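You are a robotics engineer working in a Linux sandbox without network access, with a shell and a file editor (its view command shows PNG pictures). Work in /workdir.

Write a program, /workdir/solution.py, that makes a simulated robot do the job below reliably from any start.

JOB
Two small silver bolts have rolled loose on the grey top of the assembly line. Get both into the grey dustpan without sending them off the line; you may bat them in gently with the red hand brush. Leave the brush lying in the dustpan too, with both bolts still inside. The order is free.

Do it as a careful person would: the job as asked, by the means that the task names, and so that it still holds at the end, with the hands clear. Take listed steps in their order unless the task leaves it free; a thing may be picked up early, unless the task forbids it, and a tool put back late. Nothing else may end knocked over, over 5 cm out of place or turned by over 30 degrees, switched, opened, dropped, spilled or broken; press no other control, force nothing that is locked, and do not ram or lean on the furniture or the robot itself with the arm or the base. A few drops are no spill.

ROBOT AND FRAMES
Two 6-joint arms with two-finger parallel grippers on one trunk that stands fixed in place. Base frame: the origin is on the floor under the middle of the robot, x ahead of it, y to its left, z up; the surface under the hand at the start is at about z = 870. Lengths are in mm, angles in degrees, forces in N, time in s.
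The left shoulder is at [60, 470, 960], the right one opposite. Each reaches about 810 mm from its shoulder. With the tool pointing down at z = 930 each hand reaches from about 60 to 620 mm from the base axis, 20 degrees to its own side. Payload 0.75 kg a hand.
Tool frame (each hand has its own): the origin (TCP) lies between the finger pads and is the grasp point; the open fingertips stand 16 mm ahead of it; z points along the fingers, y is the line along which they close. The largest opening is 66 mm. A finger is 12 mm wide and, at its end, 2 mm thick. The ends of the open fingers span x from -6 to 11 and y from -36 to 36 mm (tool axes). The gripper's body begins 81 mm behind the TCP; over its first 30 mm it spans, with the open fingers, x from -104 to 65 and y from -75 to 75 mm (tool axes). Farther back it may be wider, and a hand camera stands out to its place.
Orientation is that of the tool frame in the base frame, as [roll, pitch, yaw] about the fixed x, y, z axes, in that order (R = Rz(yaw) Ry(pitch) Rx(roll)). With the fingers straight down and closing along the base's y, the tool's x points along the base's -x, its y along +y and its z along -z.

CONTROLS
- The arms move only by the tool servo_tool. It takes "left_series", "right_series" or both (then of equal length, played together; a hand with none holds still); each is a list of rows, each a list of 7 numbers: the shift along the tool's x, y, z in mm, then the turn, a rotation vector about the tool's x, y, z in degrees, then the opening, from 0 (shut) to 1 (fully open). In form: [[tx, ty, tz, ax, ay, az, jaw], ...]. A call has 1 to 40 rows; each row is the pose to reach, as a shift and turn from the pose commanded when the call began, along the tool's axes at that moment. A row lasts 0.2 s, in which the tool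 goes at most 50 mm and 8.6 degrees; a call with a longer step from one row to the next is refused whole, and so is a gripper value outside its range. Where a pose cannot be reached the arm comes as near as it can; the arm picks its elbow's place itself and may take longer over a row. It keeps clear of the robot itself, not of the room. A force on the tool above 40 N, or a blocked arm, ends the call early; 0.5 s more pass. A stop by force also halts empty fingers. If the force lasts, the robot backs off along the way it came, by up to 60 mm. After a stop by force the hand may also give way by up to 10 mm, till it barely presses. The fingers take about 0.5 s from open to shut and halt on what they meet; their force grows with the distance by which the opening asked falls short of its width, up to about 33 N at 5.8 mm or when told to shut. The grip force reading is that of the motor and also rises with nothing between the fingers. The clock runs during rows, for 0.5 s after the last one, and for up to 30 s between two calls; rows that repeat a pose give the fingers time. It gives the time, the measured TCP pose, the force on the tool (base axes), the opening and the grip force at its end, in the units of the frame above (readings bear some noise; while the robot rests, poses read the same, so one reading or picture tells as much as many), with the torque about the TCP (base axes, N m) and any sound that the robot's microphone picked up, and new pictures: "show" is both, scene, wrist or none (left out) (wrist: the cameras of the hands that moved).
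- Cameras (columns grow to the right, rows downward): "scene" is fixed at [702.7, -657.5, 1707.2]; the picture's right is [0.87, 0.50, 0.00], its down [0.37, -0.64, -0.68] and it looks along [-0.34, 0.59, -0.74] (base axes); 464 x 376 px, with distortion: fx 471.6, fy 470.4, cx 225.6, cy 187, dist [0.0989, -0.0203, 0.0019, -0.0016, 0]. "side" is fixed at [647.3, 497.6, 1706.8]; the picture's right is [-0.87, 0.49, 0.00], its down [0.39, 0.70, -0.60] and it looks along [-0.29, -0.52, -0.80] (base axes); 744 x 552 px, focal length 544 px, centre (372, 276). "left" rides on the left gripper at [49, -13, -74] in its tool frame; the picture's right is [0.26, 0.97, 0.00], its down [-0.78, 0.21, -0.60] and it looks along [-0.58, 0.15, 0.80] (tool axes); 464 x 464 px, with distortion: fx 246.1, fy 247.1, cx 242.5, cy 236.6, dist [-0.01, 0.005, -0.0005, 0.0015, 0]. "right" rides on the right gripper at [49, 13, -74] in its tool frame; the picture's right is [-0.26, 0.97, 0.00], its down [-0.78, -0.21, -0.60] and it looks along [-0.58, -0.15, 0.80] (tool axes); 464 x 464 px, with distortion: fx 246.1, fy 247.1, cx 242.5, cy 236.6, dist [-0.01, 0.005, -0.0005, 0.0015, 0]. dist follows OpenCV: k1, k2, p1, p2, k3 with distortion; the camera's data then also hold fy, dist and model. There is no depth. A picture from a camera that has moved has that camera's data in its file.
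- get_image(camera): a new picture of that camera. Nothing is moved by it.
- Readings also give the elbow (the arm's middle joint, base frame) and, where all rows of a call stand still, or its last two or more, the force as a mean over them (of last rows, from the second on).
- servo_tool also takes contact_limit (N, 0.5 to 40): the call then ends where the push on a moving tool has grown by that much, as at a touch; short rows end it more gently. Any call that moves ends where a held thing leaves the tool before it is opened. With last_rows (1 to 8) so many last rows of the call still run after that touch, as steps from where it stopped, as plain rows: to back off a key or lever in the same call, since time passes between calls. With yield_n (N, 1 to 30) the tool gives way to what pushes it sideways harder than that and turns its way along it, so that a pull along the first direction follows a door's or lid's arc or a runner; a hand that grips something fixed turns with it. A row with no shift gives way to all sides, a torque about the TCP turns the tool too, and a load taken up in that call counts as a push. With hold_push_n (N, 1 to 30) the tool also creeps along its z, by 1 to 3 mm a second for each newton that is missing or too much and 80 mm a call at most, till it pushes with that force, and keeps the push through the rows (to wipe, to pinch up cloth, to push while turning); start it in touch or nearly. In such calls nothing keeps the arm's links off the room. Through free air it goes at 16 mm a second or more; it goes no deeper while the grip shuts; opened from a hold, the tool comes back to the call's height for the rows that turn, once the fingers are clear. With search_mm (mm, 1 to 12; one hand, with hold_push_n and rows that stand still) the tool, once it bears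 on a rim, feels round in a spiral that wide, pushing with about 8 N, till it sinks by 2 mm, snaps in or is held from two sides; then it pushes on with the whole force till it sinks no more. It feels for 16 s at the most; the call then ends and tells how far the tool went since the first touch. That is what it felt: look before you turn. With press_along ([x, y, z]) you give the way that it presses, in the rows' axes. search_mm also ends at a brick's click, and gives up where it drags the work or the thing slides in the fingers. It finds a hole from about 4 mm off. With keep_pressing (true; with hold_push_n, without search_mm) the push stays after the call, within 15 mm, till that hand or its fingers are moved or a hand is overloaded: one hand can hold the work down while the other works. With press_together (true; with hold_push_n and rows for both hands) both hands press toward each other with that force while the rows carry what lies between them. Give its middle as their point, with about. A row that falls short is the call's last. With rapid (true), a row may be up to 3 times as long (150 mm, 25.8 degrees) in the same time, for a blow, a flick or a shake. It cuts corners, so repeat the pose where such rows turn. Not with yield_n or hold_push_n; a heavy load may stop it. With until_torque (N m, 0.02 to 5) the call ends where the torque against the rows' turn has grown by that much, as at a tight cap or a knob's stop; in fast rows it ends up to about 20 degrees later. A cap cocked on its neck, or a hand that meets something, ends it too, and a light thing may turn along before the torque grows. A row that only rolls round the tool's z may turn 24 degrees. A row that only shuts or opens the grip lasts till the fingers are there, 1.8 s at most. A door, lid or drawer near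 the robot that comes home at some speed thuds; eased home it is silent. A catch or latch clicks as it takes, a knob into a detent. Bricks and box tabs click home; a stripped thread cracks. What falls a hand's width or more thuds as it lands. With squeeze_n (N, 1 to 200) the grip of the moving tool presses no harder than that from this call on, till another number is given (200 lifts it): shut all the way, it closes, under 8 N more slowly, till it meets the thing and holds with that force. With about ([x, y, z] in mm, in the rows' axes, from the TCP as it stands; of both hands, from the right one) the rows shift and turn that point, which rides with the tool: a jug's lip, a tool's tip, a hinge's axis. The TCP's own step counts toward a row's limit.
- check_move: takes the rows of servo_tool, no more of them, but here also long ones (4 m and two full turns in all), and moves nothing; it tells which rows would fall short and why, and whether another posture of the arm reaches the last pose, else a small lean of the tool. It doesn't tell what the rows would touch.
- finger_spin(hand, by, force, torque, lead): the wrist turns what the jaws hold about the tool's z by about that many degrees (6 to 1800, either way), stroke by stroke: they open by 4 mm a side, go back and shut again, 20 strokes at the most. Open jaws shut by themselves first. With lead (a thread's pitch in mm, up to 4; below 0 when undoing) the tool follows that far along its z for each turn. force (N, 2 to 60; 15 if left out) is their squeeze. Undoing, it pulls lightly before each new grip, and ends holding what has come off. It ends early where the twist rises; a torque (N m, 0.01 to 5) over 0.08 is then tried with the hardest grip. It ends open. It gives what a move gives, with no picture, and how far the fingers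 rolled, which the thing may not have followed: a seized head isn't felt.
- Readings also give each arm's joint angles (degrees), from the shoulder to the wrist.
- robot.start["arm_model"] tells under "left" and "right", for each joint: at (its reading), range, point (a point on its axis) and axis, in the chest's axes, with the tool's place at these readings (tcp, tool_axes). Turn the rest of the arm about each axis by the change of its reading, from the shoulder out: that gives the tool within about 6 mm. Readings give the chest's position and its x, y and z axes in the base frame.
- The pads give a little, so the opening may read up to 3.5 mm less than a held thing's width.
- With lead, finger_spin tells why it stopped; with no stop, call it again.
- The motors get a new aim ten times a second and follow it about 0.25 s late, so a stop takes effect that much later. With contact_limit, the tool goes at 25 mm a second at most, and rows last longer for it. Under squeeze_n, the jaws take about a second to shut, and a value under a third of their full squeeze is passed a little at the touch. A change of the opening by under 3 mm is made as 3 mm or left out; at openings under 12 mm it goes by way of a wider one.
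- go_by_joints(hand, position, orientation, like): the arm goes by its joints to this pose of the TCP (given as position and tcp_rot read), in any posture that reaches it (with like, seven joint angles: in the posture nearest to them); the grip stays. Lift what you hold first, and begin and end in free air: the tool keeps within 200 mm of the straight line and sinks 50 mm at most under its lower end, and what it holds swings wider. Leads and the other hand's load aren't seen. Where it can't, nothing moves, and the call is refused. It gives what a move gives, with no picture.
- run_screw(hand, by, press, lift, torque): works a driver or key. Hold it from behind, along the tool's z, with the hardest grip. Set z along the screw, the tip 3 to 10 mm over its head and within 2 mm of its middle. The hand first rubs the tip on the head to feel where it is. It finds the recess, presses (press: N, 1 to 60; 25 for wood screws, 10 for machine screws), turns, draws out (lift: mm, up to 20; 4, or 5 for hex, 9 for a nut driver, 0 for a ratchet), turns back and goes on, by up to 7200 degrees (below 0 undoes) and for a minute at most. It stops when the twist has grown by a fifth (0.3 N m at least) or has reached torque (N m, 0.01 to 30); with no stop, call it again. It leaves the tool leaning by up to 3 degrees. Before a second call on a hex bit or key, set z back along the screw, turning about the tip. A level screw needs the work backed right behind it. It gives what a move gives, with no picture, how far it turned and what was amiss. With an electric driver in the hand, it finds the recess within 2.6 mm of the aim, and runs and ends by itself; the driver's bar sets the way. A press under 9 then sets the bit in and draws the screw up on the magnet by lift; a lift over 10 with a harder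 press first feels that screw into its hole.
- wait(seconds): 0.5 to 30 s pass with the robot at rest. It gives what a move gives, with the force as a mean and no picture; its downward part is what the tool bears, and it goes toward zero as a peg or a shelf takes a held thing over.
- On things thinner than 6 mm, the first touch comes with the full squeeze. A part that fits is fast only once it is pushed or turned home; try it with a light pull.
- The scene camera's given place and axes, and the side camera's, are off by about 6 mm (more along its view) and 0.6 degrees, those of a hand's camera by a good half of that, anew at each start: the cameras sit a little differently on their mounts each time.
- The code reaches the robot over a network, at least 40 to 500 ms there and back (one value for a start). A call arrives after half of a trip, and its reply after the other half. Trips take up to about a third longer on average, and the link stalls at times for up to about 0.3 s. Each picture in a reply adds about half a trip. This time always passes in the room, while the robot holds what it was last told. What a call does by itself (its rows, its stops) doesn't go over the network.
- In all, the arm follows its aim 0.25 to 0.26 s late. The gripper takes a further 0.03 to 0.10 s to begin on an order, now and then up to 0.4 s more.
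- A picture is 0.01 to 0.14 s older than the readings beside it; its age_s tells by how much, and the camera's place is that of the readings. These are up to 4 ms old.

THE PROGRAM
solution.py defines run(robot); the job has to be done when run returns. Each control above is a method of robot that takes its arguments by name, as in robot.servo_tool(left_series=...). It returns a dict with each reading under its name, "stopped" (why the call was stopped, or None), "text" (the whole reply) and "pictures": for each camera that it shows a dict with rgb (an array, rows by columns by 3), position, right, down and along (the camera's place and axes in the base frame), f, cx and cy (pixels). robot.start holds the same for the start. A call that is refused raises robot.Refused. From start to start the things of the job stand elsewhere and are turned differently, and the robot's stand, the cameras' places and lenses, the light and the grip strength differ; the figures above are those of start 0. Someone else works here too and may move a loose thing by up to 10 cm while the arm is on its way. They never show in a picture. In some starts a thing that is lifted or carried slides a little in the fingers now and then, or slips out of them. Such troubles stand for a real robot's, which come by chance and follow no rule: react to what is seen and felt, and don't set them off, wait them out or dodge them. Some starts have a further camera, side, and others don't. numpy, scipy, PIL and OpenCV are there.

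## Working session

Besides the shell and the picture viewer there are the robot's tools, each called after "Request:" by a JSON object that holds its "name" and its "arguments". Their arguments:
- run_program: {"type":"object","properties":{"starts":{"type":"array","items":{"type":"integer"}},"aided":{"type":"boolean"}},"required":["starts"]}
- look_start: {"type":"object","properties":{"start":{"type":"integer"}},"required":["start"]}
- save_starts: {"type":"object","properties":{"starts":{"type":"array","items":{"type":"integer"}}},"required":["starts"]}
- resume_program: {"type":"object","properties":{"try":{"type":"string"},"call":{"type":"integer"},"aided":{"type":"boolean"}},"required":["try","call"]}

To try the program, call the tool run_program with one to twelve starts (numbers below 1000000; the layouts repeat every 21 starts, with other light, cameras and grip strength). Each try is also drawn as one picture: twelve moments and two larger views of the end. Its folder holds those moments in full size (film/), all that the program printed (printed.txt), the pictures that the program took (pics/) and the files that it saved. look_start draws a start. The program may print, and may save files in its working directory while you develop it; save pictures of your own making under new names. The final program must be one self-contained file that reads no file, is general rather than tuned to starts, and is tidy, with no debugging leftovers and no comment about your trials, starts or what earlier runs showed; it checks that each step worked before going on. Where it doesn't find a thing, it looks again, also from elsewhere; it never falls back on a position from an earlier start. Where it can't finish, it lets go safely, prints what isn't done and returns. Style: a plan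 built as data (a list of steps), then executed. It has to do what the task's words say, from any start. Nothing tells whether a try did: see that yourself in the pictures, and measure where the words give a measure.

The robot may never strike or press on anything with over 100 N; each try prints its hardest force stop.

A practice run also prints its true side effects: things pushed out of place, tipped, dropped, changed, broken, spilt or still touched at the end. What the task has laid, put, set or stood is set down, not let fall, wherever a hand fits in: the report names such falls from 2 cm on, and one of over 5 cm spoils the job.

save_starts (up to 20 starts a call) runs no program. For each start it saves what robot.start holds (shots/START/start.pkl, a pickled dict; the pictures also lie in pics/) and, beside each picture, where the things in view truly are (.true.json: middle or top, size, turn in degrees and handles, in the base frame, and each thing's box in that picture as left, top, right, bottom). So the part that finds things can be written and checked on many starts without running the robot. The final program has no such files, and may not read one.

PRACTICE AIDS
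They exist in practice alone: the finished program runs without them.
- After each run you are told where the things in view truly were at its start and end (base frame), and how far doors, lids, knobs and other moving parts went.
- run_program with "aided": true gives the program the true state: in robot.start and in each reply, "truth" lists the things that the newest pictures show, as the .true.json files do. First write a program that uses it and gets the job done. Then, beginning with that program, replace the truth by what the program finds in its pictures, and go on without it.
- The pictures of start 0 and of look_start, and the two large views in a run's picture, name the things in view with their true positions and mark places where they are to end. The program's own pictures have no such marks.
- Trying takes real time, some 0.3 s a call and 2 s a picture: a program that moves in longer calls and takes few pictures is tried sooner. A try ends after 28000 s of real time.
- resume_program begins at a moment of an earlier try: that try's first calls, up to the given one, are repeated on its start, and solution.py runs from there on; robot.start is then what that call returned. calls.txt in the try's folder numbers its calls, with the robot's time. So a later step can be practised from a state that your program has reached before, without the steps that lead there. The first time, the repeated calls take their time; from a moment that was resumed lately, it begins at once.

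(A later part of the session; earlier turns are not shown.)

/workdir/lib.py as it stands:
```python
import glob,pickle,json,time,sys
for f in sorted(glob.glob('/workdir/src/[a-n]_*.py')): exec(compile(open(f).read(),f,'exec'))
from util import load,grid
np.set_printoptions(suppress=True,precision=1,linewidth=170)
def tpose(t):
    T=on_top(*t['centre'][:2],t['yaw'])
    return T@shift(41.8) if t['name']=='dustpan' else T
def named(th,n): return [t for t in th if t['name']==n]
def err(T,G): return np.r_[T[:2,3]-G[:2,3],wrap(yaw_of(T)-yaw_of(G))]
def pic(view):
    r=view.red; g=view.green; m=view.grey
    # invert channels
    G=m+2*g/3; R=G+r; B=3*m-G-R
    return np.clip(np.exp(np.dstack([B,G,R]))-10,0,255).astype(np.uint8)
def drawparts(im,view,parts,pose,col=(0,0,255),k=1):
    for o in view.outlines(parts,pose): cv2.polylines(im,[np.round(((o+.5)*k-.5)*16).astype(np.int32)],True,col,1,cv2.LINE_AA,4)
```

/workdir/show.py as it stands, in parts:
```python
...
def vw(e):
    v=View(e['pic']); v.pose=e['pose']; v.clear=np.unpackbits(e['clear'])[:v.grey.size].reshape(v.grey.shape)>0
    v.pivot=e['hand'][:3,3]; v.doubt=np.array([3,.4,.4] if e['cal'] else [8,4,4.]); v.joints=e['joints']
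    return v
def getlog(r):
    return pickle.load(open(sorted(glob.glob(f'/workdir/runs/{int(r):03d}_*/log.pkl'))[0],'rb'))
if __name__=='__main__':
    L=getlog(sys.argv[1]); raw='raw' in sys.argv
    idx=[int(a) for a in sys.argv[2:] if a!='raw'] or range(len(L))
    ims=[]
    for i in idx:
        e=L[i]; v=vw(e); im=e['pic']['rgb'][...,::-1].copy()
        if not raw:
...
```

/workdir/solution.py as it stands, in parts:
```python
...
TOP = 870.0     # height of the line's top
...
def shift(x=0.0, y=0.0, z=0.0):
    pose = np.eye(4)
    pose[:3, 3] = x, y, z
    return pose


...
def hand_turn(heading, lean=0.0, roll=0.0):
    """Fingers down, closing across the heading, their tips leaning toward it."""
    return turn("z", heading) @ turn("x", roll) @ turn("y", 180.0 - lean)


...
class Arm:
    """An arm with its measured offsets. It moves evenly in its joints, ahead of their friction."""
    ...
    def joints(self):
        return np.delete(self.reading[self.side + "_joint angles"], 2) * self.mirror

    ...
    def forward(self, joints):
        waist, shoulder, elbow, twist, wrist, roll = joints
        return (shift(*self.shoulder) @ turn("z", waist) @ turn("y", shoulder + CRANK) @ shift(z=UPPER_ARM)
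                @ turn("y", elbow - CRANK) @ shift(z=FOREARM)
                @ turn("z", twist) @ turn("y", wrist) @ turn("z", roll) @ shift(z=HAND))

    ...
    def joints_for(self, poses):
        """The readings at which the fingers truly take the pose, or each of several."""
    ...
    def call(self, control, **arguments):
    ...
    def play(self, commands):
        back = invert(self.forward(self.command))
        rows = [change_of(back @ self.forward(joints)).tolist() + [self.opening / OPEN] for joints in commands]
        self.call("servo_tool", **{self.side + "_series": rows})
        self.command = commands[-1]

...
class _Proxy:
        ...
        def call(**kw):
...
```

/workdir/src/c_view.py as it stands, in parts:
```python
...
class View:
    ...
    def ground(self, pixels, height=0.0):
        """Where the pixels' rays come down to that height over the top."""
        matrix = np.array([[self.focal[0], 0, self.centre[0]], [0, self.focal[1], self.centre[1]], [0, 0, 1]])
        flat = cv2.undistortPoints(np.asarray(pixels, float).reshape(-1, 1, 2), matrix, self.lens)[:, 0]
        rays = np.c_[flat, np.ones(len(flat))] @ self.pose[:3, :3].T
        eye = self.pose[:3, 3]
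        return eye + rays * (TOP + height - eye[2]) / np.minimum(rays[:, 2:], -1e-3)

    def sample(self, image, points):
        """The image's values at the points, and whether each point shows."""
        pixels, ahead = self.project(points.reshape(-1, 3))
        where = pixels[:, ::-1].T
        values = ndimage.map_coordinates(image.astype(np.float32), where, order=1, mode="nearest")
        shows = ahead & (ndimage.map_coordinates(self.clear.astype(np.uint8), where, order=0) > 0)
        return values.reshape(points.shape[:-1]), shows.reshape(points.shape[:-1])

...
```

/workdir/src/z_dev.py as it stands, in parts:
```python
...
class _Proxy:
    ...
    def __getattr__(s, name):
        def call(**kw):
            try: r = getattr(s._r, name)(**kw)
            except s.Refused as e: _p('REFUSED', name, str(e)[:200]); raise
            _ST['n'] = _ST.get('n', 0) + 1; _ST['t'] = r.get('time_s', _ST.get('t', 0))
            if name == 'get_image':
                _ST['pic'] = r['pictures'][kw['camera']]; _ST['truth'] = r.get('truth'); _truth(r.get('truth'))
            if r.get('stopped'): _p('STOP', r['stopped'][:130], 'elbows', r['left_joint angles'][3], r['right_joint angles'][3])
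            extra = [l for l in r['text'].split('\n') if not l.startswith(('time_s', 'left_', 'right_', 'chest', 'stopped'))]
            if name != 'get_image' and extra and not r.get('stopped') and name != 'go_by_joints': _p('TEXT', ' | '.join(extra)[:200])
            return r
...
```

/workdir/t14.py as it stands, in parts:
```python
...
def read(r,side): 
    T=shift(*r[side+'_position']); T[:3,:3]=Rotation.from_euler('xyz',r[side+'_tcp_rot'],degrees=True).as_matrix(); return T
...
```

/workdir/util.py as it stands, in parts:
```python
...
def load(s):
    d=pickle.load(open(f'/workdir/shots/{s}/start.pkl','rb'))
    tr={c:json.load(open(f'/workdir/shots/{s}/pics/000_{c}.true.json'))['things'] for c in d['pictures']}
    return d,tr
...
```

```bash
cd /workdir && cut -c1-200 runs/007_start0/dev.txt | sed -n 28,62p; echo; grep -v " move " runs/007_start1/dev.txt | cut -c1-200 | sed -n 28,60p; echo; grep -n -B22 -A8 -m1 "STOP" runs/007_start4/dev.txt | cut -c1-200
```

```text
[14 36] move r to [492. -40. 131.] err [ 1.6  1.8 -1.5] rot 0.2 w 66.1 el 66.5 F 27
[15 36] look #4 right calibrate lean 35
[15 36] find_pan 0.76 n77 (561,25,0 y86) d 10.2
[15 36] measure_offsets right off [-1.4 -0.4  0.5  4.3 -1.6 -1.5] cam [ 2.2 -2.1  3.4 -0.4 -0.7 -0. ] mount [ 1.4  0.6 -4.2] pan (566,25,0 y86) misfit [2.9 2.1 0.9 2. ] scores [0.78, 0.75, 0.81, 0.76]
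[15 36] study found (530,201,0 y-141) known 0+1 edges 381 735 brush None
[15 36] study found  known 0+1 edges 381 735 brush None
[15 36] study found (531,201,0 y-146) (559,278,0 y168) known 0+2 edges 357 735 brush None
[15 36] study found (528,198,0 y-154) known 0+2 edges 357 735 brush None
[16 43] TEXT right joints allow a turn about the tool's z of: [140.0, -200.0]
[16 43] move r to [ 493. -250.  214.] err [-0.6 -1.5  2.5] rot 0.3 w 66.1 el 54.4 F 9
[17 43] look #5 right search lean 10
[17 43] study found  known 0+2 edges 357 738 brush (403,-359,0 y47)
[18 47] TEXT right joints allow a turn about the tool's z of: [170.0, -170.0]
[18 47] move r to [ 344. -378.  263.] err [-2.3 -1.4  7.2] rot 1.2 w 66.1 el 91.9 F 17
[19 47] look #6 right sight_brush lean 11
[19 47] study found  known 0+2 edges 291 738 brush (404,-358,0 y48)
[19 47] plan_brush cost 83 [ 449. -308.   55.] lean 30 roll 0 open 66 q [ 29.  37.  67. -15. 107. -19.] u 67 place (48,-12,3 y132)
[20 54] TEXT right joints allow a turn about the tool's z of: [170.0, -170.0]
[20 54] move r to [ 357. -179.  302.] err [-0.9 -0.9  5.9] rot 0.6 w 66.1 el 90.1 F 11
[21 60] TEXT left joints allow a turn about the tool's z of: [170.0, -170.0]
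[21 60] move l to [477. 121. 209.] err [-0.9 -2.4  1.9] rot 0.6 w 66.1 el 62.9 F 18
[22 60] look #7 left calibrate lean 27
[22 60] find_pan 0.76 n90 (564,29,0 y85) d 4.2
[23 66] TEXT left joints allow a turn about the tool's z of: [120.0, -220.0]
[23 66] move l to [482.  83. 177.] err [ 1.2  1.2 -0.4] rot 0.4 w 66.1 el 55.8 F 27
[24 66] look #8 left calibrate lean 27
[24 66] find_pan 0.77 n80 (564,23,0 y84) d 3.7
[25 73] TEXT left joints allow a turn about the tool's z of: [220.0, -120.0]
[25 73] move l to [515. 123. 177.] err [ 0.5 -0.7 -0.6] rot 0.4 w 66.1 el 55.3 F 8
[26 73] look #9 left calibrate lean 27
[26 73] find_pan 0.76 n68 (563,33,0 y85) d 9.1
[27 78] TEXT left joints allow a turn about the tool's z of: [170.0, -170.0]
[27 78] move l to [484. 115. 131.] err [ 1.1 -0.2 -4.5] rot 0.4 w 66.1 el 85.3 F 21
[28 78] look #10 left calibrate lean 35
[28 78] find_pan 0.67 n33 (603,245,0 y-94) d 223.2

[16 54] TEXT right joints allow a turn about the tool's z of: [140.0, -200.0]
[17 54] look #5 right search lean 10
[17 54] study found  known 0+1 edges 387 756 brush (415,-319,0 y-23)
[18 59] TEXT right joints allow a turn about the tool's z of: [170.0, -170.0]
[19 59] look #6 right sight_brush lean 11
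[19 59] study found  known 0+1 edges 285 759 brush (416,-328,0 y-23)
[19 59] plan_brush cost 75 [ 460. -347.   57.] lean 35 roll 0 open 66 q [   9.   37.   67.   21.  109. -146.] u 48 place (48,24,3 y-132)
[20 66] TEXT right joints allow a turn about the tool's z of: [170.0, -170.0]
[21 73] TEXT left joints allow a turn about the tool's z of: [170.0, -170.0]
[22 73] look #7 left calibrate lean 34
[22 73] find_pan 0.77 n86 (586,-32,0 y8) d 14.6
[23 78] TEXT left joints allow a turn about the tool's z of: [130.0, -210.0]
[24 78] look #8 left calibrate lean 39
[24 78] find_pan 0.75 n63 (570,-48,0 y11) d 25.6
[25 89] TEXT left joints allow a turn about the tool's z of: [210.0, -130.0]
[26 89] look #9 left calibrate lean 39
[26 89] find_pan 0.67 n62 (584,-74,0 y9) d 32.9
[27 97] TEXT left joints allow a turn about the tool's z of: [170.0, -170.0]
[28 97] look #10 left calibrate lean 35
[28 97] find_pan 0.72 n71 (572,-36,0 y8) d 24.2
[28 97] measure_offsets left off [ 1.4  0.  -0.  -4.9 -1.8  6.3] cam [-5.6 14.3 -0.2 -1.7  0.5  0.1] mount [ 1.9 -4.5 -3. ] pan (587,-44,0 y6) misfit [ 5.6  5.8 10.   5.8] scores [0.77, 0.75, 0.67, 0.
[28 97] measure_offsets left off [ 0.  -0.9  0.5 -1.6 -0.3  2.8] cam [ 3.6  5.7  2.  -1.1 -1.   0. ] mount [ 1.9 -4.5 -3. ] pan (572,-34,0 y7) misfit [4.7 3.5 1.9] scores [0.77, 0.75, 0.72]
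[28 97] study found  known 0+1 edges 285 756 brush (416,-328,0 y-23)
[28 97] study found  known 0+1 edges 285 756 brush (416,-328,0 y-23)
[28 97] study found  known 0+1 edges 285 756 brush (416,-328,0 y-23)
[28 97] study found  known 0+1 edges 285 756 brush (416,-328,0 y-23)
[28 97] plan_bolt_grasp (498,279,0 y160) cost 1 [501. 278.  16.] lean 0 roll 0 open 37 q [-23.  27.  86.   0.  68.  -6.]
[29 107] TEXT left joints allow a turn about the tool's z of: [170.0, -170.0]
[30 107] look #11 left take_bolt lean 10
[30 107] study found  known 0+0 edges 285 756 brush (416,-328,0 y-23)
[30 107] __init__ SETBACK the bolt is no longer where it was seen
[31 109] TEXT left joints allow a turn about the tool's z of: [170.0, -170.0]
[33 112] TEXT right joints allow a turn about the tool's z of: [170.0, -170.0]

141-[61 155] study found (382,289,0 y-138) known 1+1 edges 279 780 brush (594,-237,0 y-19)
142-[61 155] plan_bolt_grasp (382,289,0 y-138) cost 6 [385. 291.  16.] lean 0 roll 0 open 37 q [-27.  12. 110.  -1.  58. -68.]
143-[62 159] TEXT left joints allow a turn about the tool's z of: [170.0, -170.0]
144-[62 159] move l to [348. 308. 135.] err [-0.1 -0.8  3.2] rot 0.6 w 66.1 el 111.0 F 15
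145-[63 159] look #20 left take_bolt lean 11
146-[63 159] study found (382,290,0 y-138) known 1+1 edges 279 780 brush (594,-237,0 y-19)
147-[63 159] plan_bolt_grasp (382,290,0 y-138) cost 8 [384. 292.  16.] lean 0 roll 0 open 37 q [-27.  12. 110.  -1.  58. -67.]
148-[64 165] TEXT left joints allow a turn about the tool's z of: [240.0, -100.0]
149-[64 165] move l to [384. 292.  86.] err [0.  0.  1.8] rot 0.7 w 66.1 el 103.0 F 13
150-[65 165] look #21 left take_bolt lean 1
151-[65 165] study found (383,288,0 y-136) known 1+1 edges 279 780 brush (594,-237,0 y-19)
152-[65 165] plan_bolt_grasp (383,288,0 y-136) cost 4 [386. 290.  16.] lean 0 roll 0 open 37 q [-27.  12. 109.  -1.  58. -70.]
153-[66 167] TEXT left joints allow a turn about the tool's z of: [240.0, -100.0]
154-[66 167] move l to [386. 290.  61.] err [1.3 0.1 1.2] rot 0.5 w 37.1 el 105.0 F 6
155-[67 169] TEXT left joints allow a turn about the tool's z of: [240.0, -100.0]
156-[67 169] move l to [386. 290.  51.] err [ 1.8 -0.   0.5] rot 0.5 w 37.1 el 106.0 F 7
157-[68 170] TEXT left joints allow a turn about the tool's z of: [240.0, -100.0]
158-[68 170] move l to [386. 290.  30.] err [0.2 0.1 0.1] rot 0.2 w 37.1 el 108.2 F 8
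159-[69 172] TEXT left joints allow a turn about the tool's z of: [240.0, -100.0]
160-[69 172] move l to [386. 290.  14.] err [0.1 0.1 4.1] rot 0.7 w 37.4 el 109.4 F 19 T
161-[70 173] TEXT left joints allow a turn about the tool's z of: [240.0, -100.0]
162-[70 173] move l to [386. 290.   9.] err [0.4 0.4 9.1] rot 0.8 w 38.0 el 109.7 F 23 T
163:[71 174] STOP stopped in row 1 (left hand): the force on the tool passed its limit at 52 N (the readings are from after the stop); the commanded elbows 110.0 91.6
164-[71 174] __init__ SETBACK the left arm stopped in row 1 (left hand): the force on the tool passed its limit at 52 N (the readings are fr
165-[72 175] TEXT left joints allow a turn about the tool's z of: [240.0, -100.0] | stops so far: 1, the hardest at 52 N
166-[72 175] grip l 43 -> 43.2 0.0
167-[73 178] TEXT left joints allow a turn about the tool's z of: [240.0, -100.0] | stops so far: 1, the hardest at 52 N
168-[73 178] move l to [385. 293. 126.] err [-0.7 -1.1  4.1] rot 0.5 w 43.2 el 97.4 F 9 T
169-[75 181] TEXT right joints allow a turn about the tool's z of: [180.0, -160.0] | stops so far: 1, the hardest at 52 N
170-[75 181] move r to [ 350. -167.  302.] err [1.1 0.9 2.8] rot 0.3 w 66.1 el 91.5 F 3 T
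171-[76 182] plan_bolt_grasp (383,288,0 y-136) cost 4 [386. 290.  16.] lean 0 roll 0 open 37 q [-27.  12. 109.  -1.  58. -70.]
```

View /workdir/runs/007_start0/film.png

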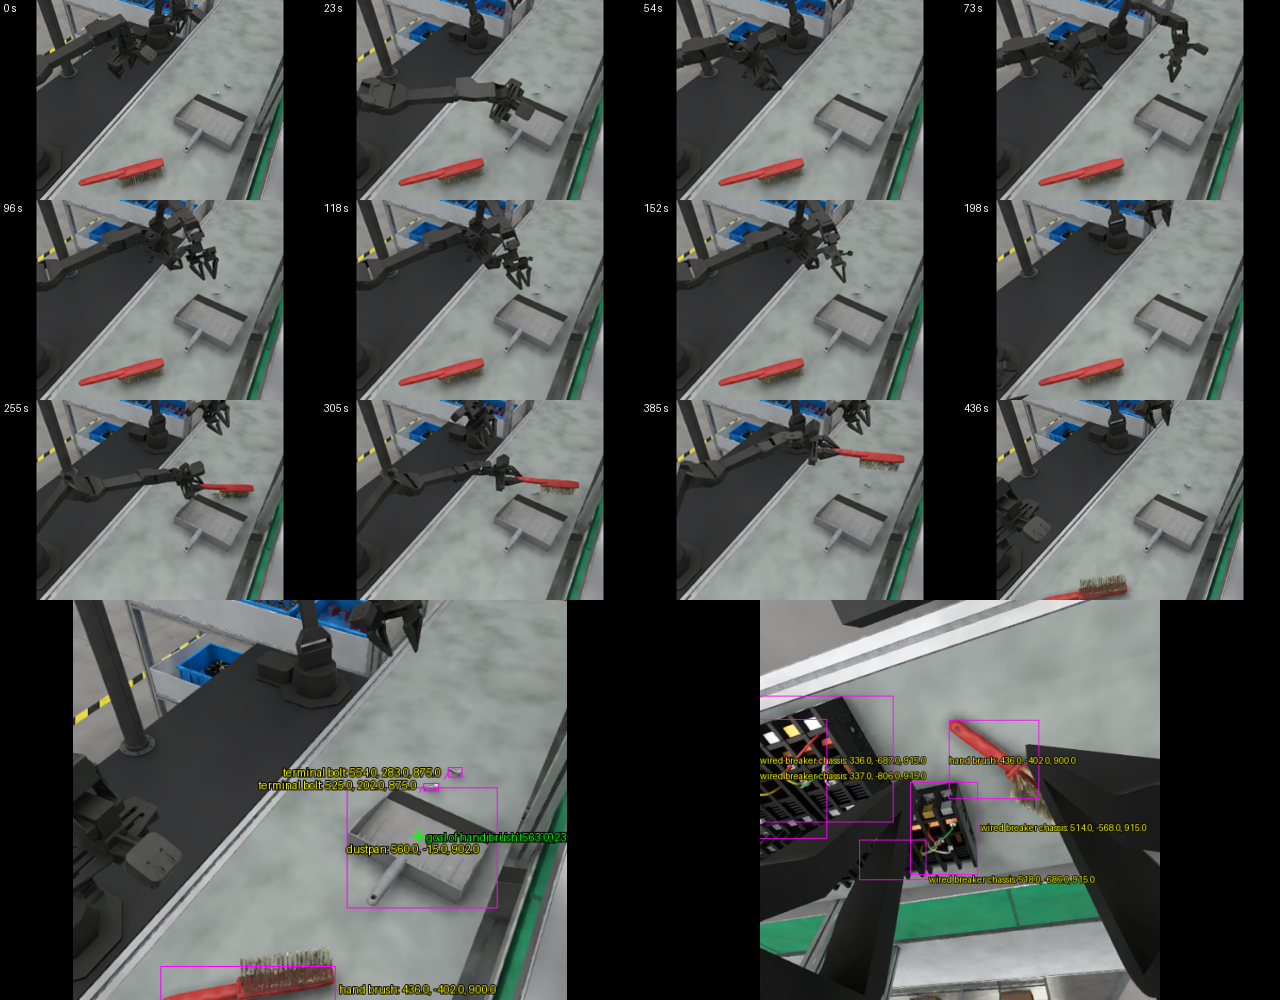

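```bash
cd /workdir && python3 - <<'EOF'
p='/workdir/show.py'; s=open(p).read()
s=s.replace("""    return pickle.load(open(sorted(glob.glob(f'/workdir/runs/{int(r):03d}_*/log.pkl'))[0],'rb'))""","""    a,_,b=str(r).partition('.')
    return pickle.load(open(sorted(glob.glob(f'/workdir/runs/{int(a):03d}_start{b or "*"}/log.pkl'))[0],'rb'))""")
s=s.replace("""    L=getlog(sys.argv[1]); raw='raw' in sys.argv
    idx=[int(a) for a in sys.argv[2:] if a!='raw'] or range(len(L))
    ims=[]
    for i in idx:
        e=L[i];""","""    raw='raw' in sys.argv; ims=[]
    for i in [a for a in sys.argv[1:] if a!='raw']:
        if '.' in i: L=getlog(i); continue
        e=L[int(i)];""")
open(p,'w').write(s)
p='/workdir/src/z_dev.py'; s=open(p).read()
s=s.replace("('time_s', 'left_', 'right_', 'chest', 'stopped')","('time_s', 'left', 'right', 'chest', 'stop')")
open(p,'w').write(s)
EOF
python3 show.py 7.0 10 7.1 1 2 3 7 8 9 10 11 12 13 14; grep -v "TEXT\| move " runs/007_start1/dev.txt | cut -c1-200 | sed -n '1,22p;44,60p'
```

```text
[0 0] TRUTH terminal bolt [317. 210. 875.] 117
[0 0] TRUTH dustpan [534. -44. 902.] 9
[0 0] TRUTH terminal bolt [469. 291. 875.] -19
[0 0] TRUTH hand brush [ 403. -323.  909.] -21
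[7 15] look #0 right calibrate lean 26
[7 15] find_pan 0.80 n106 (569,-50,0 y6)
[9 19] look #1 right calibrate lean 26
[9 19] find_pan 0.74 n87 (576,-44,0 y6) d 9.0
[11 28] look #2 right calibrate lean 27
[11 28] find_pan 0.71 n70 (575,-40,0 y5) d 11.8
[13 39] look #3 right calibrate lean 27
[13 39] find_pan 0.77 n75 (589,-50,0 y8) d 19.8
[15 46] look #4 right calibrate lean 35
[15 46] find_pan 0.75 n77 (574,-49,0 y6) d 4.6
[15 46] measure_offsets right off [-0.4  0.6 -0.9 -2.6 -1.4 -1.8] cam [-4.5  3.2 10.3  0.4  1.1 -0. ] mount [ 1.5  0.3 -5.8] pan (595,-43,0 y7) misfit [2.2 1.6 5.  4. ] scores [0.74, 0.71, 0.77, 0.75]
[15 46] study found  known 0+0 edges 447 759 brush None
[15 46] study found  known 0+0 edges 447 759 brush None
[15 46] study found (498,279,0 y160) known 0+1 edges 387 759 brush None
[15 46] study found  known 0+1 edges 387 759 brush None
[17 54] look #5 right search lean 10
[17 54] study found  known 0+1 edges 387 756 brush (415,-319,0 y-23)
[19 59] look #6 right sight_brush lean 11
[37 117] study found (480,280,0 y153) known 0+1 edges 285 756 brush (416,-328,0 y-23)
[37 117] plan_bolt_grasp (480,280,0 y153) cost 2 [483. 278.  16.] lean 0 roll 0 open 37 q [-24.  24.  91.   0.  67.   0.]
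[39 120] look #13 left take_bolt lean 10
[39 120] study found  known 0+0 edges 285 756 brush (416,-328,0 y-23)
[39 120] __init__ SETBACK the bolt is no longer where it was seen
[45 129] look #14 left search lean 10
[45 129] study found (480,280,0 y158) known 0+1 edges 285 756 brush (416,-328,0 y-23)
[45 129] plan_bolt_grasp (480,280,0 y158) cost 2 [483. 279.  16.] lean 0 roll 0 open 37 q [-24.  24.  91.   0.  66.  -5.]
[47 133] look #15 left take_bolt lean 10
[47 133] study found  known 0+0 edges 285 756 brush (416,-328,0 y-23)
[47 133] __init__ SETBACK the bolt is no longer where it was seen
[53 141] look #16 left search lean 10
[53 141] study found (481,280,0 y153) known 0+1 edges 285 756 brush (416,-328,0 y-23)
[53 141] plan_bolt_grasp (481,280,0 y153) cost 2 [483. 278.  16.] lean 0 roll 0 open 37 q [-24.  25.  91.   0.  67.   0.]
[55 145] look #17 left take_bolt lean 10
[55 145] study found  known 0+0 edges 285 756 brush (416,-328,0 y-23)
[55 145] __init__ SETBACK the bolt is no longer where it was seen
```

View /workdir/v/a.png

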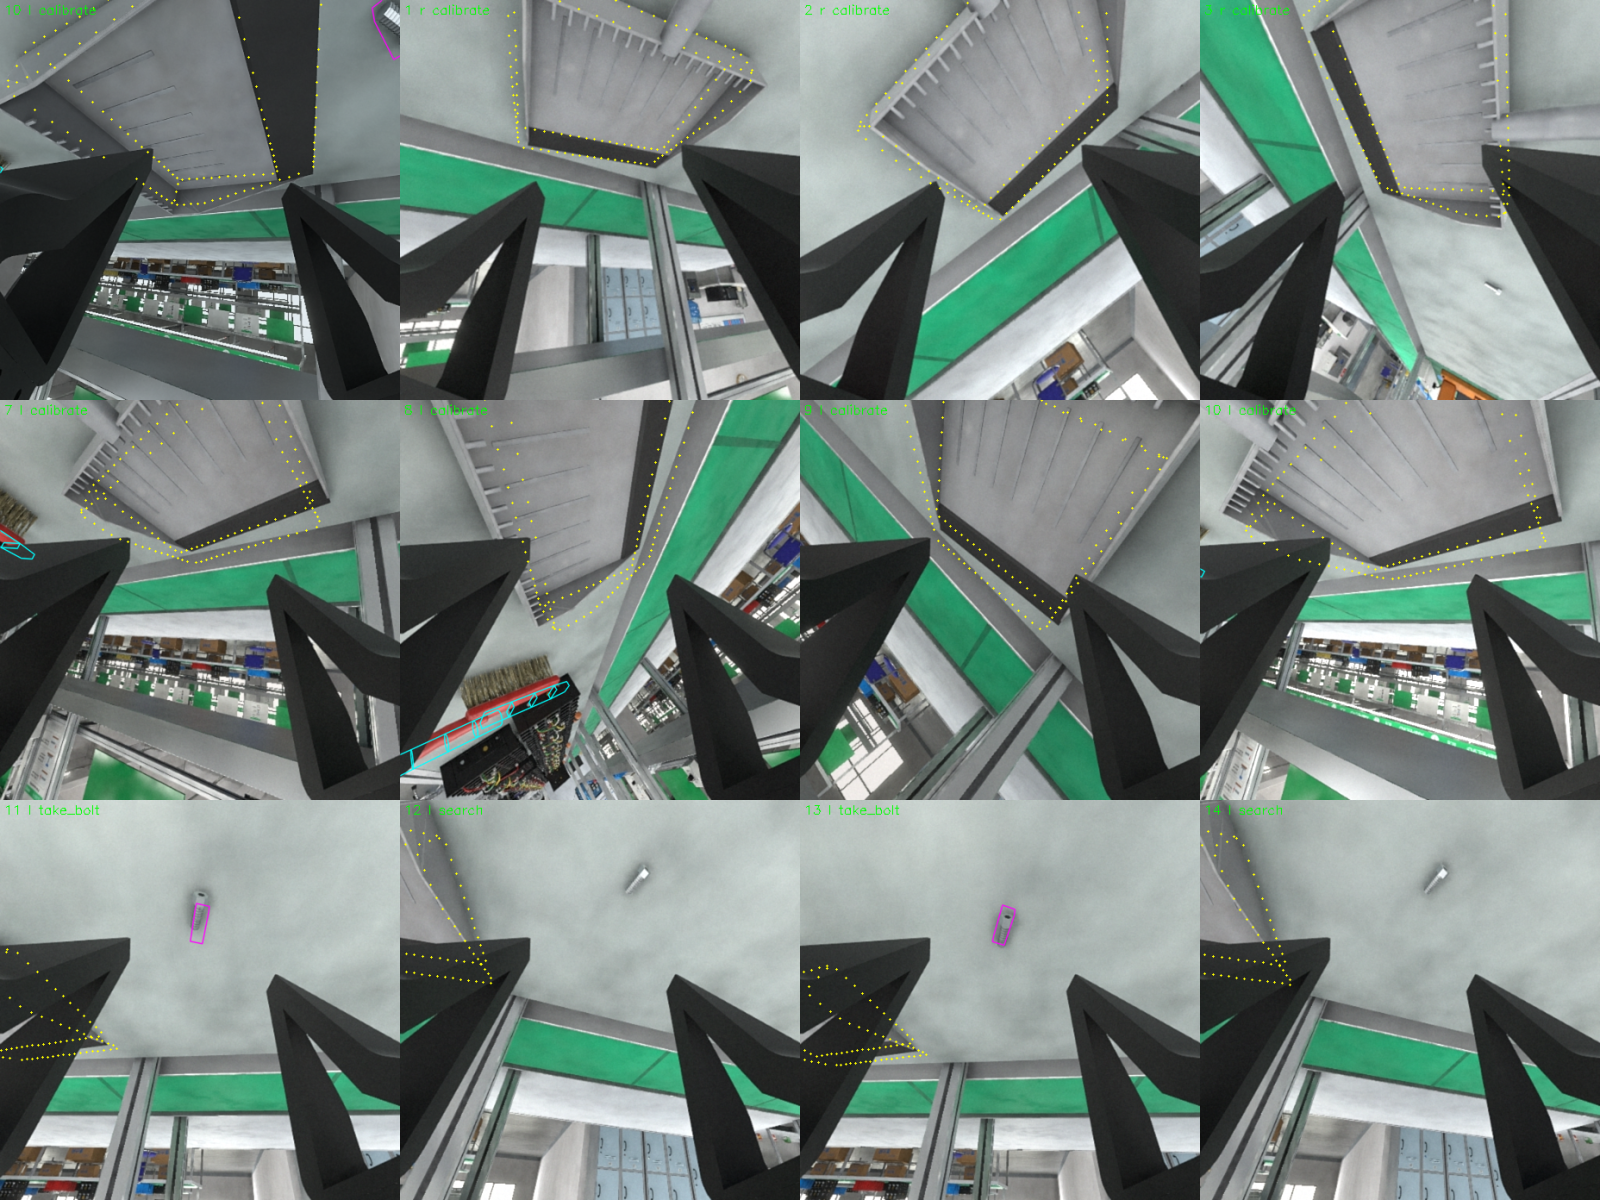

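```bash
cd /workdir && cat > t30.py <<'EOF'
from show import *
L=getlog('7.1'); print(L[11]['truth'])
ims=[]
for r,i in (('7.1',11),('7.1',13),('7.1',12),('7.4',20),('7.4',21),('7.4',19),('5.0',12),('5.0',20)):
    e=getlog(r)[i]; v=vw(e)
    for t in named(e['truth'],'terminal bolt')[:2]:
        b=t['box']; c=v.ground([((b[0]+b[2])/2,(b[1]+b[3])/2)],5)[0]
        x,y=np.meshgrid(np.arange(-45,45,.75),np.arange(-45,45,.75),indexing='ij'); g=np.stack([x+c[0],y+c[1],x*0+875],-1)
        grey,sh=v.sample(v.grey,g)
        if sh.mean()<.5: continue
        sl=np.hypot(*np.gradient(cv2.GaussianBlur(grey[::2,::2],(0,0),.6),1.5))
        a=np.clip(128+200*(grey-np.median(grey)),0,255).astype(np.uint8); s=cv2.resize(np.clip(sl*3000,0,255).astype(np.uint8),(120,120),interpolation=0)
        gr=np.clip(128+2000*(v.sample(v.green,g)[0]-np.median(v.sample(v.green,g)[0])),0,255).astype(np.uint8)
        ims.append(np.vstack([a,s,gr])); print(r,i,np.median(sl).round(4),np.percentile(sl[sl>.025],90).round(3),(sl>.025).sum()*2.25)
cv2.imwrite('v/a.png',cv2.resize(np.hstack(ims),None,fx=1.3,fy=1.3))
EOF
python3 t30.py; grep "TRUTH\|measure_off\|STOP\|grip" runs/007_start4/dev.txt | cut -c1-190
```

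```text
[{'name': 'terminal bolt', 'centre': [317.0, 210.0, 875.0], 'size': [32.0, 14.0, 12.0], 'yaw': 117.0, 'tilt': 4, 'foot_top_z': [868.0, 882.0]}, {'name': 'dustpan', 'centre': [534.0, -44.0, 902.0], 'size': [343.0, 245.0, 64.0], 'yaw': 9.0, 'tilt': 0, 'foot_top_z': [870.0, 934.0], 'handles': [[417.0, -62.0, 919.0]]}, {'name': 'terminal bolt', 'centre': [469.0, 291.0, 875.0], 'size': [32.0, 14.0, 12.0], 'yaw': -19.0, 'tilt': 4, 'foot_top_z': [868.0, 882.0]}, {'name': 'hand brush', 'centre': [403.0, -323.0, 909.0], 'size': [284.0, 36.0, 78.0], 'yaw': -21.0, 'tilt': 0, 'foot_top_z': [870.0, 948.0], 'handles': [[324.0, -293.0, 933.0]]}]
[0 0] TRUTH terminal bolt [395. 292. 875.] 43
[0 0] TRUTH dustpan [496.  36. 902.] 4
[0 0] TRUTH terminal bolt [647. 210. 875.] -43
[0 0] TRUTH hand brush [ 593. -245.  909.] -21
[19 51] measure_offsets right off [ 0.7 -0.4  0.1  0.  -1.1  5.4] cam [ 0.1  0.8 -4.5  0.2 -0.3  0.1] mount [ 0.5 -0.5  2.4] pan (533,42,0 y4) misfit [1.2 1.5 1.1 1. ] scores [0.82, 0.76, 0.
[32 96] measure_offsets left off [ 0.1 -0.3  0.1  0.4  0.5  0.9] cam [-2.6  3.4  4.3 -0.4 -0.7  0. ] mount [ 4.3 -4.  -4.7] pan (536,44,0 y3) misfit [1.3 2.3 1.1 2.6] scores [0.73, 0.81, 0.6
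[42 116] grip l 0 -> 6.4 32.8
[46 127] TRUTH terminal bolt [525.  96. 923.] -40
[50 134] grip l 22 -> 22.6 0.2
[54 141] TRUTH terminal bolt [534.  88. 879.] -39
[71 174] STOP stopped in row 1 (left hand): the force on the tool passed its limit at 52 N (the readings are from after the stop); the commanded elbows 110.0 91.6
[72 175] grip l 43 -> 43.2 0.0
[78 187] TRUTH terminal bolt [391. 298. 875.] 42
[86 203] STOP stopped in row 1 (left hand): the force on the tool passed its limit at 57 N (the readings are from after the stop); the commanded elbows 111.5 91.1
[87 204] grip l 41 -> 40.9 0.1
[101 231] STOP stopped in row 1 (left hand): the force on the tool passed its limit at 53 N (the readings are from after the stop); the commanded elbows 112.6 91.0
[102 232] grip l 37 -> 36.8 0.1
[108 244] TRUTH terminal bolt [385. 310. 875.] 38
[116 259] STOP stopped in row 1 (left hand): the force on the tool passed its limit at 54 N (the readings are from after the stop); the commanded elbows 113.7 90.9
[117 260] grip l 46 -> 45.8 0.1
[131 287] STOP stopped in row 1 (left hand): the force on the tool passed its limit at 53 N (the readings are from after the stop); the commanded elbows 114.8 90.8
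[132 288] grip l 36 -> 36.0 0.1
[139 301] TRUTH terminal bolt [379. 318. 875.] 33
[147 316] STOP stopped in row 1 (left hand): the force on the tool passed its limit at 53 N (the readings are from after the stop); the commanded elbows 115.9 92.3
[148 317] grip l 45 -> 45.2 0.1
[155 333] TRUTH terminal bolt [375. 323. 875.] 33
[161 346] grip r 0 -> 35.4 33.0
[163 348] TRUTH hand brush [ 592. -247.  925.] -21
[163 348] look #34 right check_grip lean 29
[163 348] check_grip [-1.5  0.   1.7 -0.   0.7 -0. ] match 0.97
[167 360] TRUTH hand brush [519. -31. 953.] 51
[168 360] look #36 right check_grip lean 30
[168 360] check_grip [-0.6 -0.   3.1 -0.   0.5 -0. ] match 0.97
[169 366] STOP stopped in row 4 (right hand): the force on the tool passed its limit at 40 N (the readings are from after the stop); the commande elbows 100.4 41.2
[171 368] STOP stopped in row 5 (right hand): the force on the tool passed its limit at 40 N (the readings are from after the stop); the commande elbows 100.4 42.1
[173 371] STOP stopped in row 7 (right hand): the force on the tool passed its limit at 40 N (the readings are from after the stop); the commande elbows 100.5 42.1
[175 374] STOP stopped in row 8 (right hand): the force on the tool passed its limit at 40 N (the readings are from after the stop); the commande elbows 100.5 42.6
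[180 380] TRUTH hand brush [509. -42. 965.] 52
[180 380] look #37 right check_grip lean 29
[180 380] check_grip [-0.5 -0.   2.  -0.   0.5 -0. ] match 0.98
[185 388] TRUTH hand brush [495. -24. 953.] 51
[186 388] look #39 right check_grip lean 30
[186 388] check_grip [-2.2 -0.   1.8 -0.   0.3 -0. ] match 0.97
[191 402] grip r 66 -> 65.5 0.1
[195 410] TRUTH hand brush [511. -10. 912.] 51Traceback (most recent call last):
  File "/workdir/t30.py", line 7, in <module>
    b=t['box']; c=v.ground([((b[0]+b[2])/2,(b[1]+b[3])/2)],5)[0]
      ~^^^^^^^
KeyError: 'box'
```

View /workdir/v/a.png

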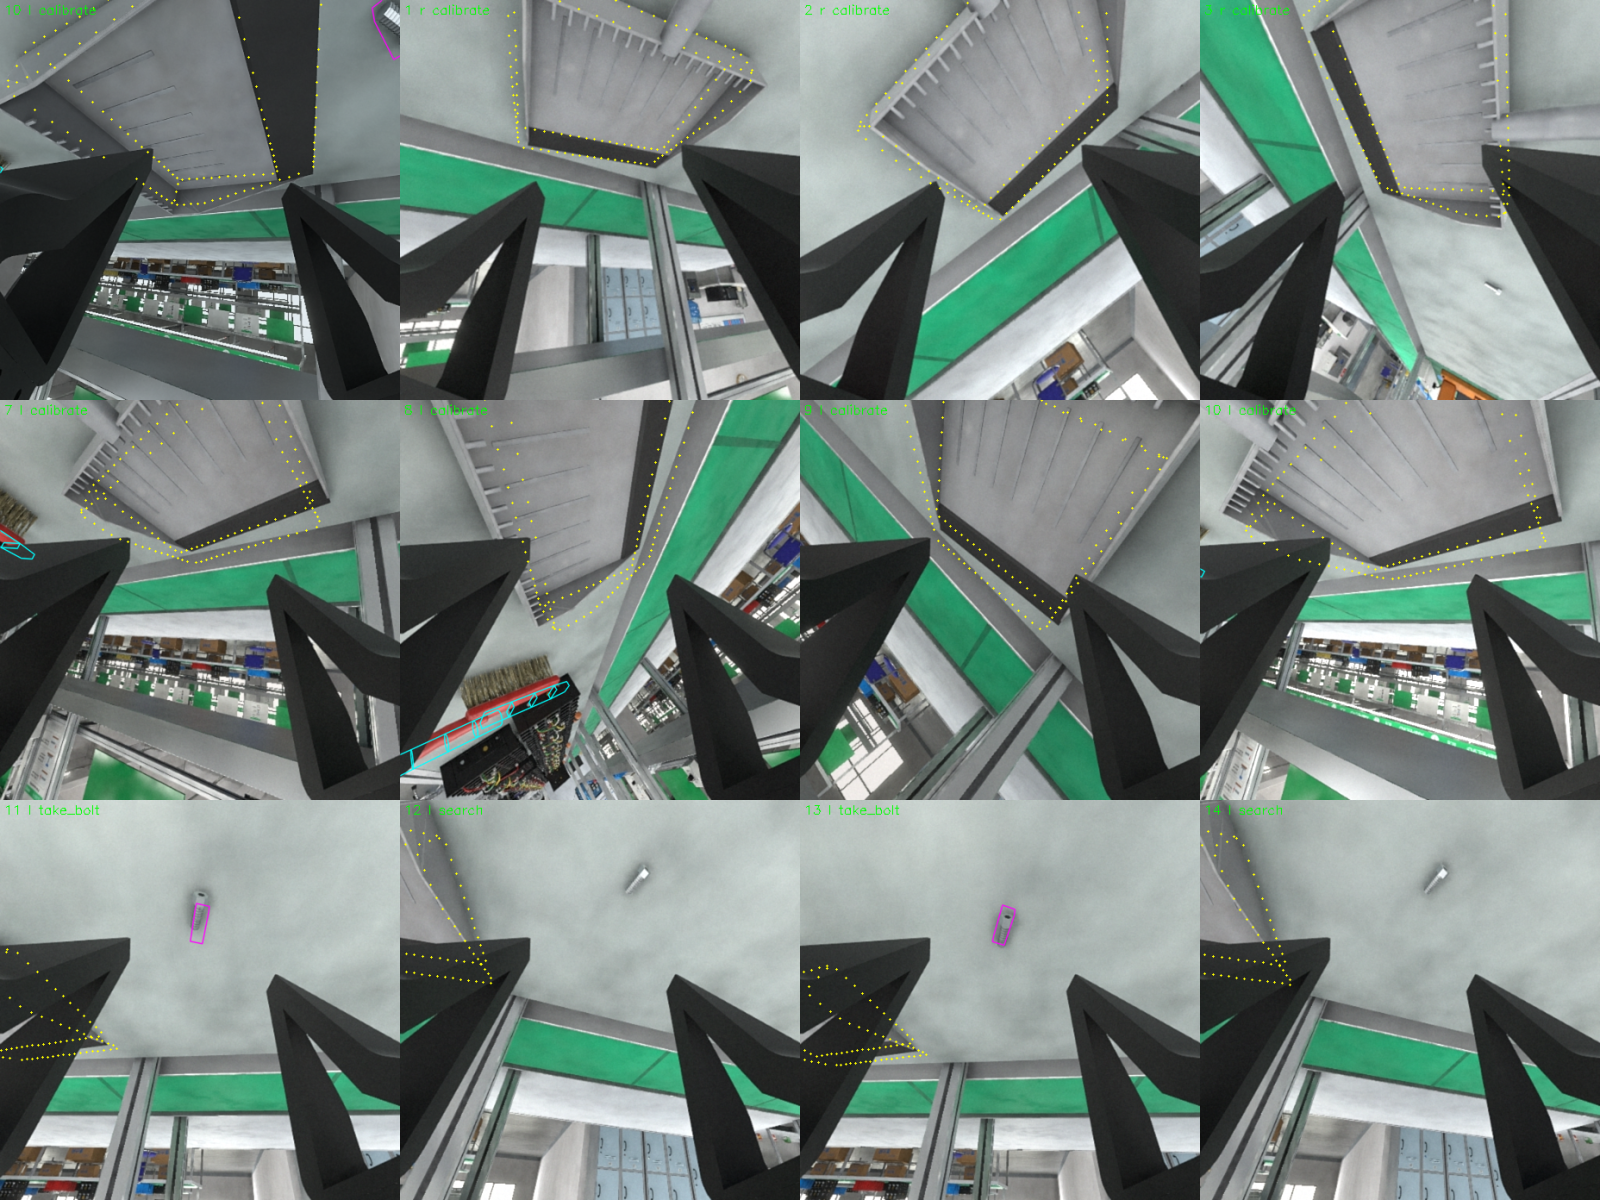

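```bash
cd /workdir && sed -i "s/        b=t\['box'\]; c=.*/        c=np.array(t['centre'])+(e['pan']-tpose(named(e['truth'],'dustpan')[0]))[:3,3]/" t30.py && python3 t30.py | tail -n +2
```

```text
7.1 11 0.0034 0.057 805.5
7.1 13 0.0038 0.059 771.75
7.1 12 0.0037 0.12 666.0
7.4 20 0.0034 0.172 762.75
7.4 20 0.0057 0.123 1689.75
7.4 21 0.0039 0.222 1136.25
7.4 19 0.0032 0.175 803.25
5.0 12 0.0042 0.187 868.5
5.0 12 0.0042 0.241 1563.75
5.0 20 0.0078 0.091 1014.75
5.0 20 0.0046 0.122 1125.0
```

View /workdir/v/a.png

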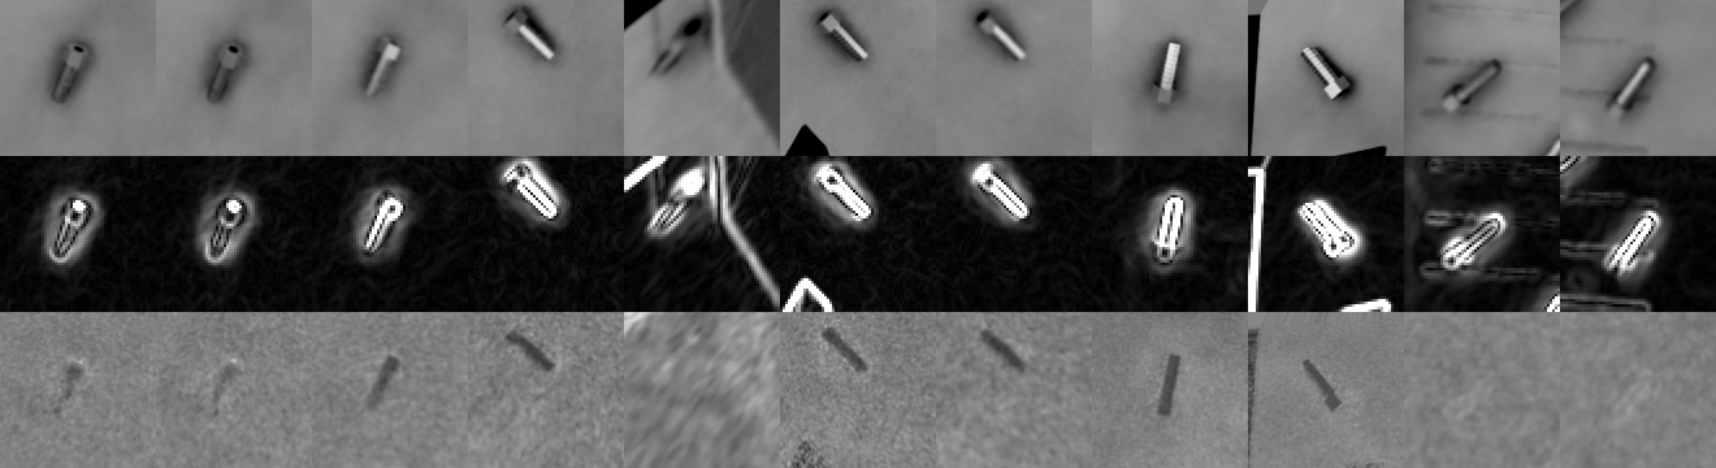

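```bash
cd /workdir && grep "find_pan\|look #\|measure_off" runs/007_start4/dev.txt | cut -c1-210 | paste -sd' ' | sed 's/\[[0-9]* [0-9]*\] look/\nlook/g; s/\[[0-9]* [0-9]*\]//g' | grep -v "take_bolt"; python3 show.py 7.4 15 16 17 18 19 35 38 40
```

```text
look #0 right calibrate lean 26  find_pan NONE 
look #1 right calibrate lean 15  find_pan NONE 
look #2 right calibrate lean 34  find_pan 0.82 n98 (534,43,0 y8) 
look #3 right calibrate lean 30  find_pan 0.82 n101 (532,42,0 y9) d 2.0 
look #4 right calibrate lean 35  find_pan 0.76 n78 (529,38,0 y9) d 6.9 
look #5 right calibrate lean 35  find_pan 0.76 n63 (538,31,0 y8) d 13.0 
look #6 right calibrate lean 35  find_pan 0.77 n85 (534,40,0 y8) d 2.9  measure_offsets right off [ 0.7 -0.4  0.1  0.  -1.1  5.4] cam [ 0.1  0.8 -4.5  0.2 -0.3  0.1] mount [ 0.5 -0.5  2.4] pan (533,42,0 y4) misfit [1.2 1.5 1.1 1. ] scores [0.82, 0.76, 0.76, 0.77] 
look #7 right search lean 14 
look #8 right sight_brush lean 18 
look #9 left calibrate lean 22  find_pan 0.73 n81 (531,39,0 y3) d 3.3 
look #10 left calibrate lean 28  find_pan 0.81 n73 (533,24,0 y6) d 17.3 
look #11 left calibrate lean 27  find_pan 0.68 n67 (533,40,0 y3) d 1.4 
look #12 left calibrate lean 35  find_pan 0.76 n81 (530,45,0 y4) d 4.0  measure_offsets left off [ 0.1 -0.3  0.1  0.4  0.5  0.9] cam [-2.6  3.4  4.3 -0.4 -0.7  0. ] mount [ 4.3 -4.  -4.7] pan (536,44,0 y3) misfit [1.3 2.3 1.1 2.6] scores [0.73, 0.81, 0.68, 0.76] 
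look #15 right watch_pan lean 43  find_pan 0.77 n98 (529,35,0 y4) d 7.2 
look #16 left inspect_pan lean 22  find_pan 0.79 n98 (551,45,0 y4) d 18.8 
look #17 left search lean 10 
look #18 left search lean 30 
look #19 left search lean 11 
look #32 right sight_brush lean 18 
look #33 right take_brush lean 30 
look #34 right check_grip lean 29 
look #35 left watch_pan lean 42  find_pan 0.70 n70 (528,42,0 y4) d 23.9 
look #36 right check_grip lean 30 
look #37 right check_grip lean 29 
look #38 left watch_pan lean 42  find_pan 0.72 n73 (527,42,0 y5) d 0.4 
look #39 right check_grip lean 30 
look #40 right inspect_pan lean 31  find_pan 0.75 n85 (533,36,0 y5) d 8.6
```

View /workdir/v/a.png

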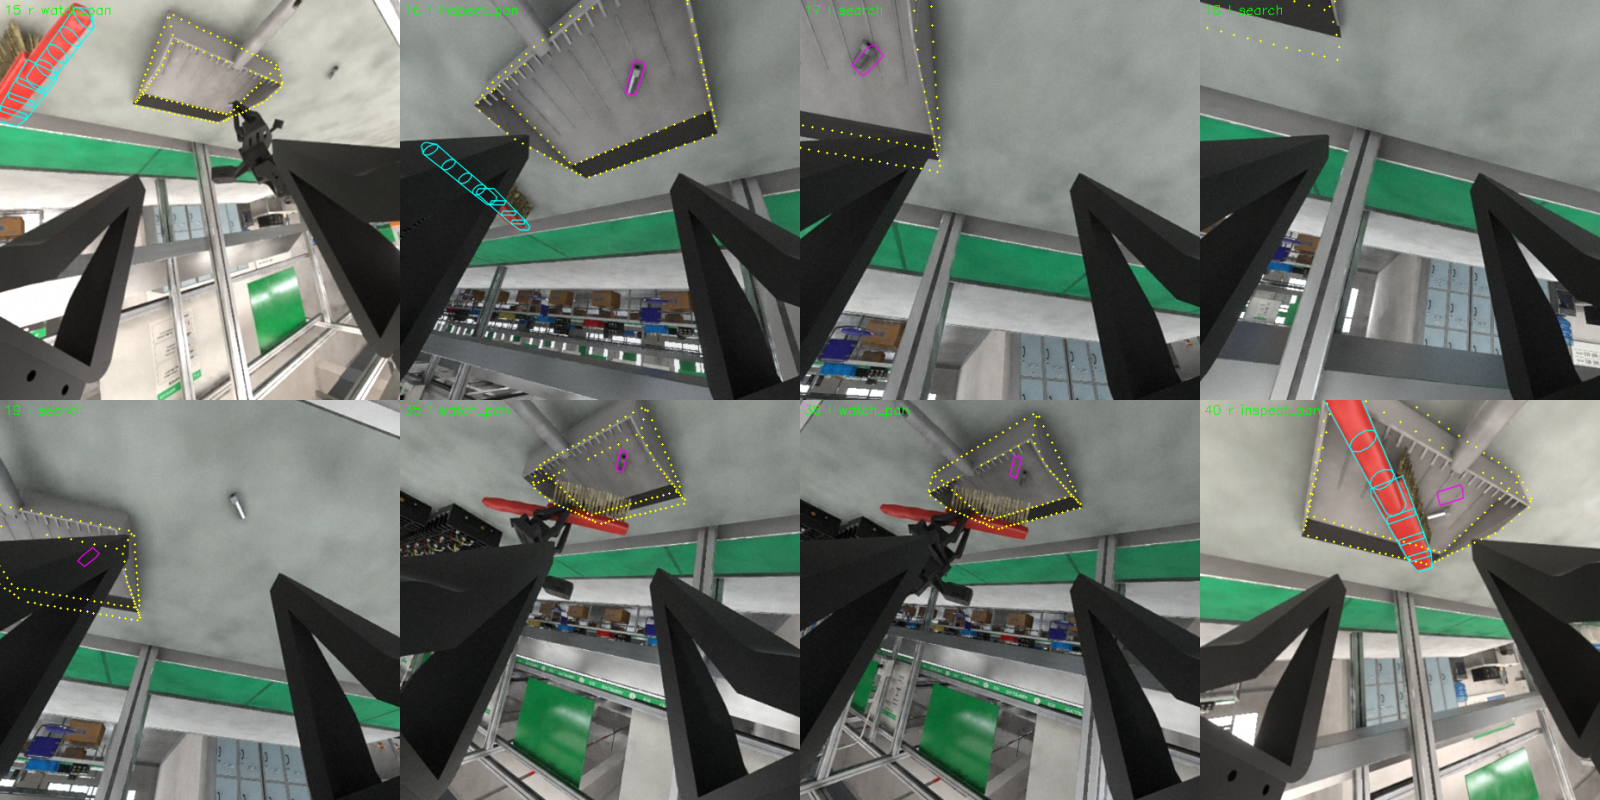

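```bash
cd /workdir && cat > src/x3.py <<'EOF'

def run(robot):
    arm=Arm(robot,'left'); np.set_printoptions(suppress=True,precision=1)
    def rep(tag,t0):
        r=arm.reading; print(tag,'q',arm.joints[[1,2,4]],'lag',(arm.joints-arm.command)[[1,2,4]],'F %.0f'%np.linalg.norm(r['left_force']),'z %.0f'%(arm.pose[2,3]-TOP),'dt %.1f'%(r['time_s']-t0),(r['stopped'] or '')[:60])
    def gj(c):
        pose=arm.forward(c); t0=arm.reading['time_s']
        try:
            arm.call("go_by_joints", hand='left', position=pose[:3, 3].tolist(),orientation=Rotation.from_matrix(pose[:3, :3]).as_euler("xyz", degrees=True).tolist(),like=np.insert(c*arm.mirror,2,0).tolist()); arm.command=c
        except Setback as e: print('  ',str(e)[:200])
        rep('gj',t0)
    def sv(c,n):
        c0=arm.command; s=(1-np.cos(np.pi*np.arange(1,n+1)/n))/2; t0=arm.reading['time_s']
        try: arm.play(np.vstack([c0+np.outer(s,c-c0),c]))
        except Setback as e: pass
        rep('sv',t0)
        if arm.reading['stopped']: gj(c)
    def Q(sh,el,w=None,wa=-45): return np.array([wa,sh,el,0,140-sh-el if w is None else w,0.])
    gj(Q(30,60)); 
    for k in range(2):
        for sh,el in ((45,30),(40,42),(42,38),(36,50),(45,30),(30,60)): gj(Q(sh,el))
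    for sh,el in ((45,30),(40,42),(42,38),(36,50),(45,30),(30,60)): sv(Q(sh,el),12)
    for z in (100,40,26,20,14,40):
        gj(arm.joints_for(shift(520,420,TOP+z)@hand_turn(0))-arm.lags[1])
EOF
cat src/[a-f]_*.py src/x3.py > solution.py
```

```text
(no output)
```

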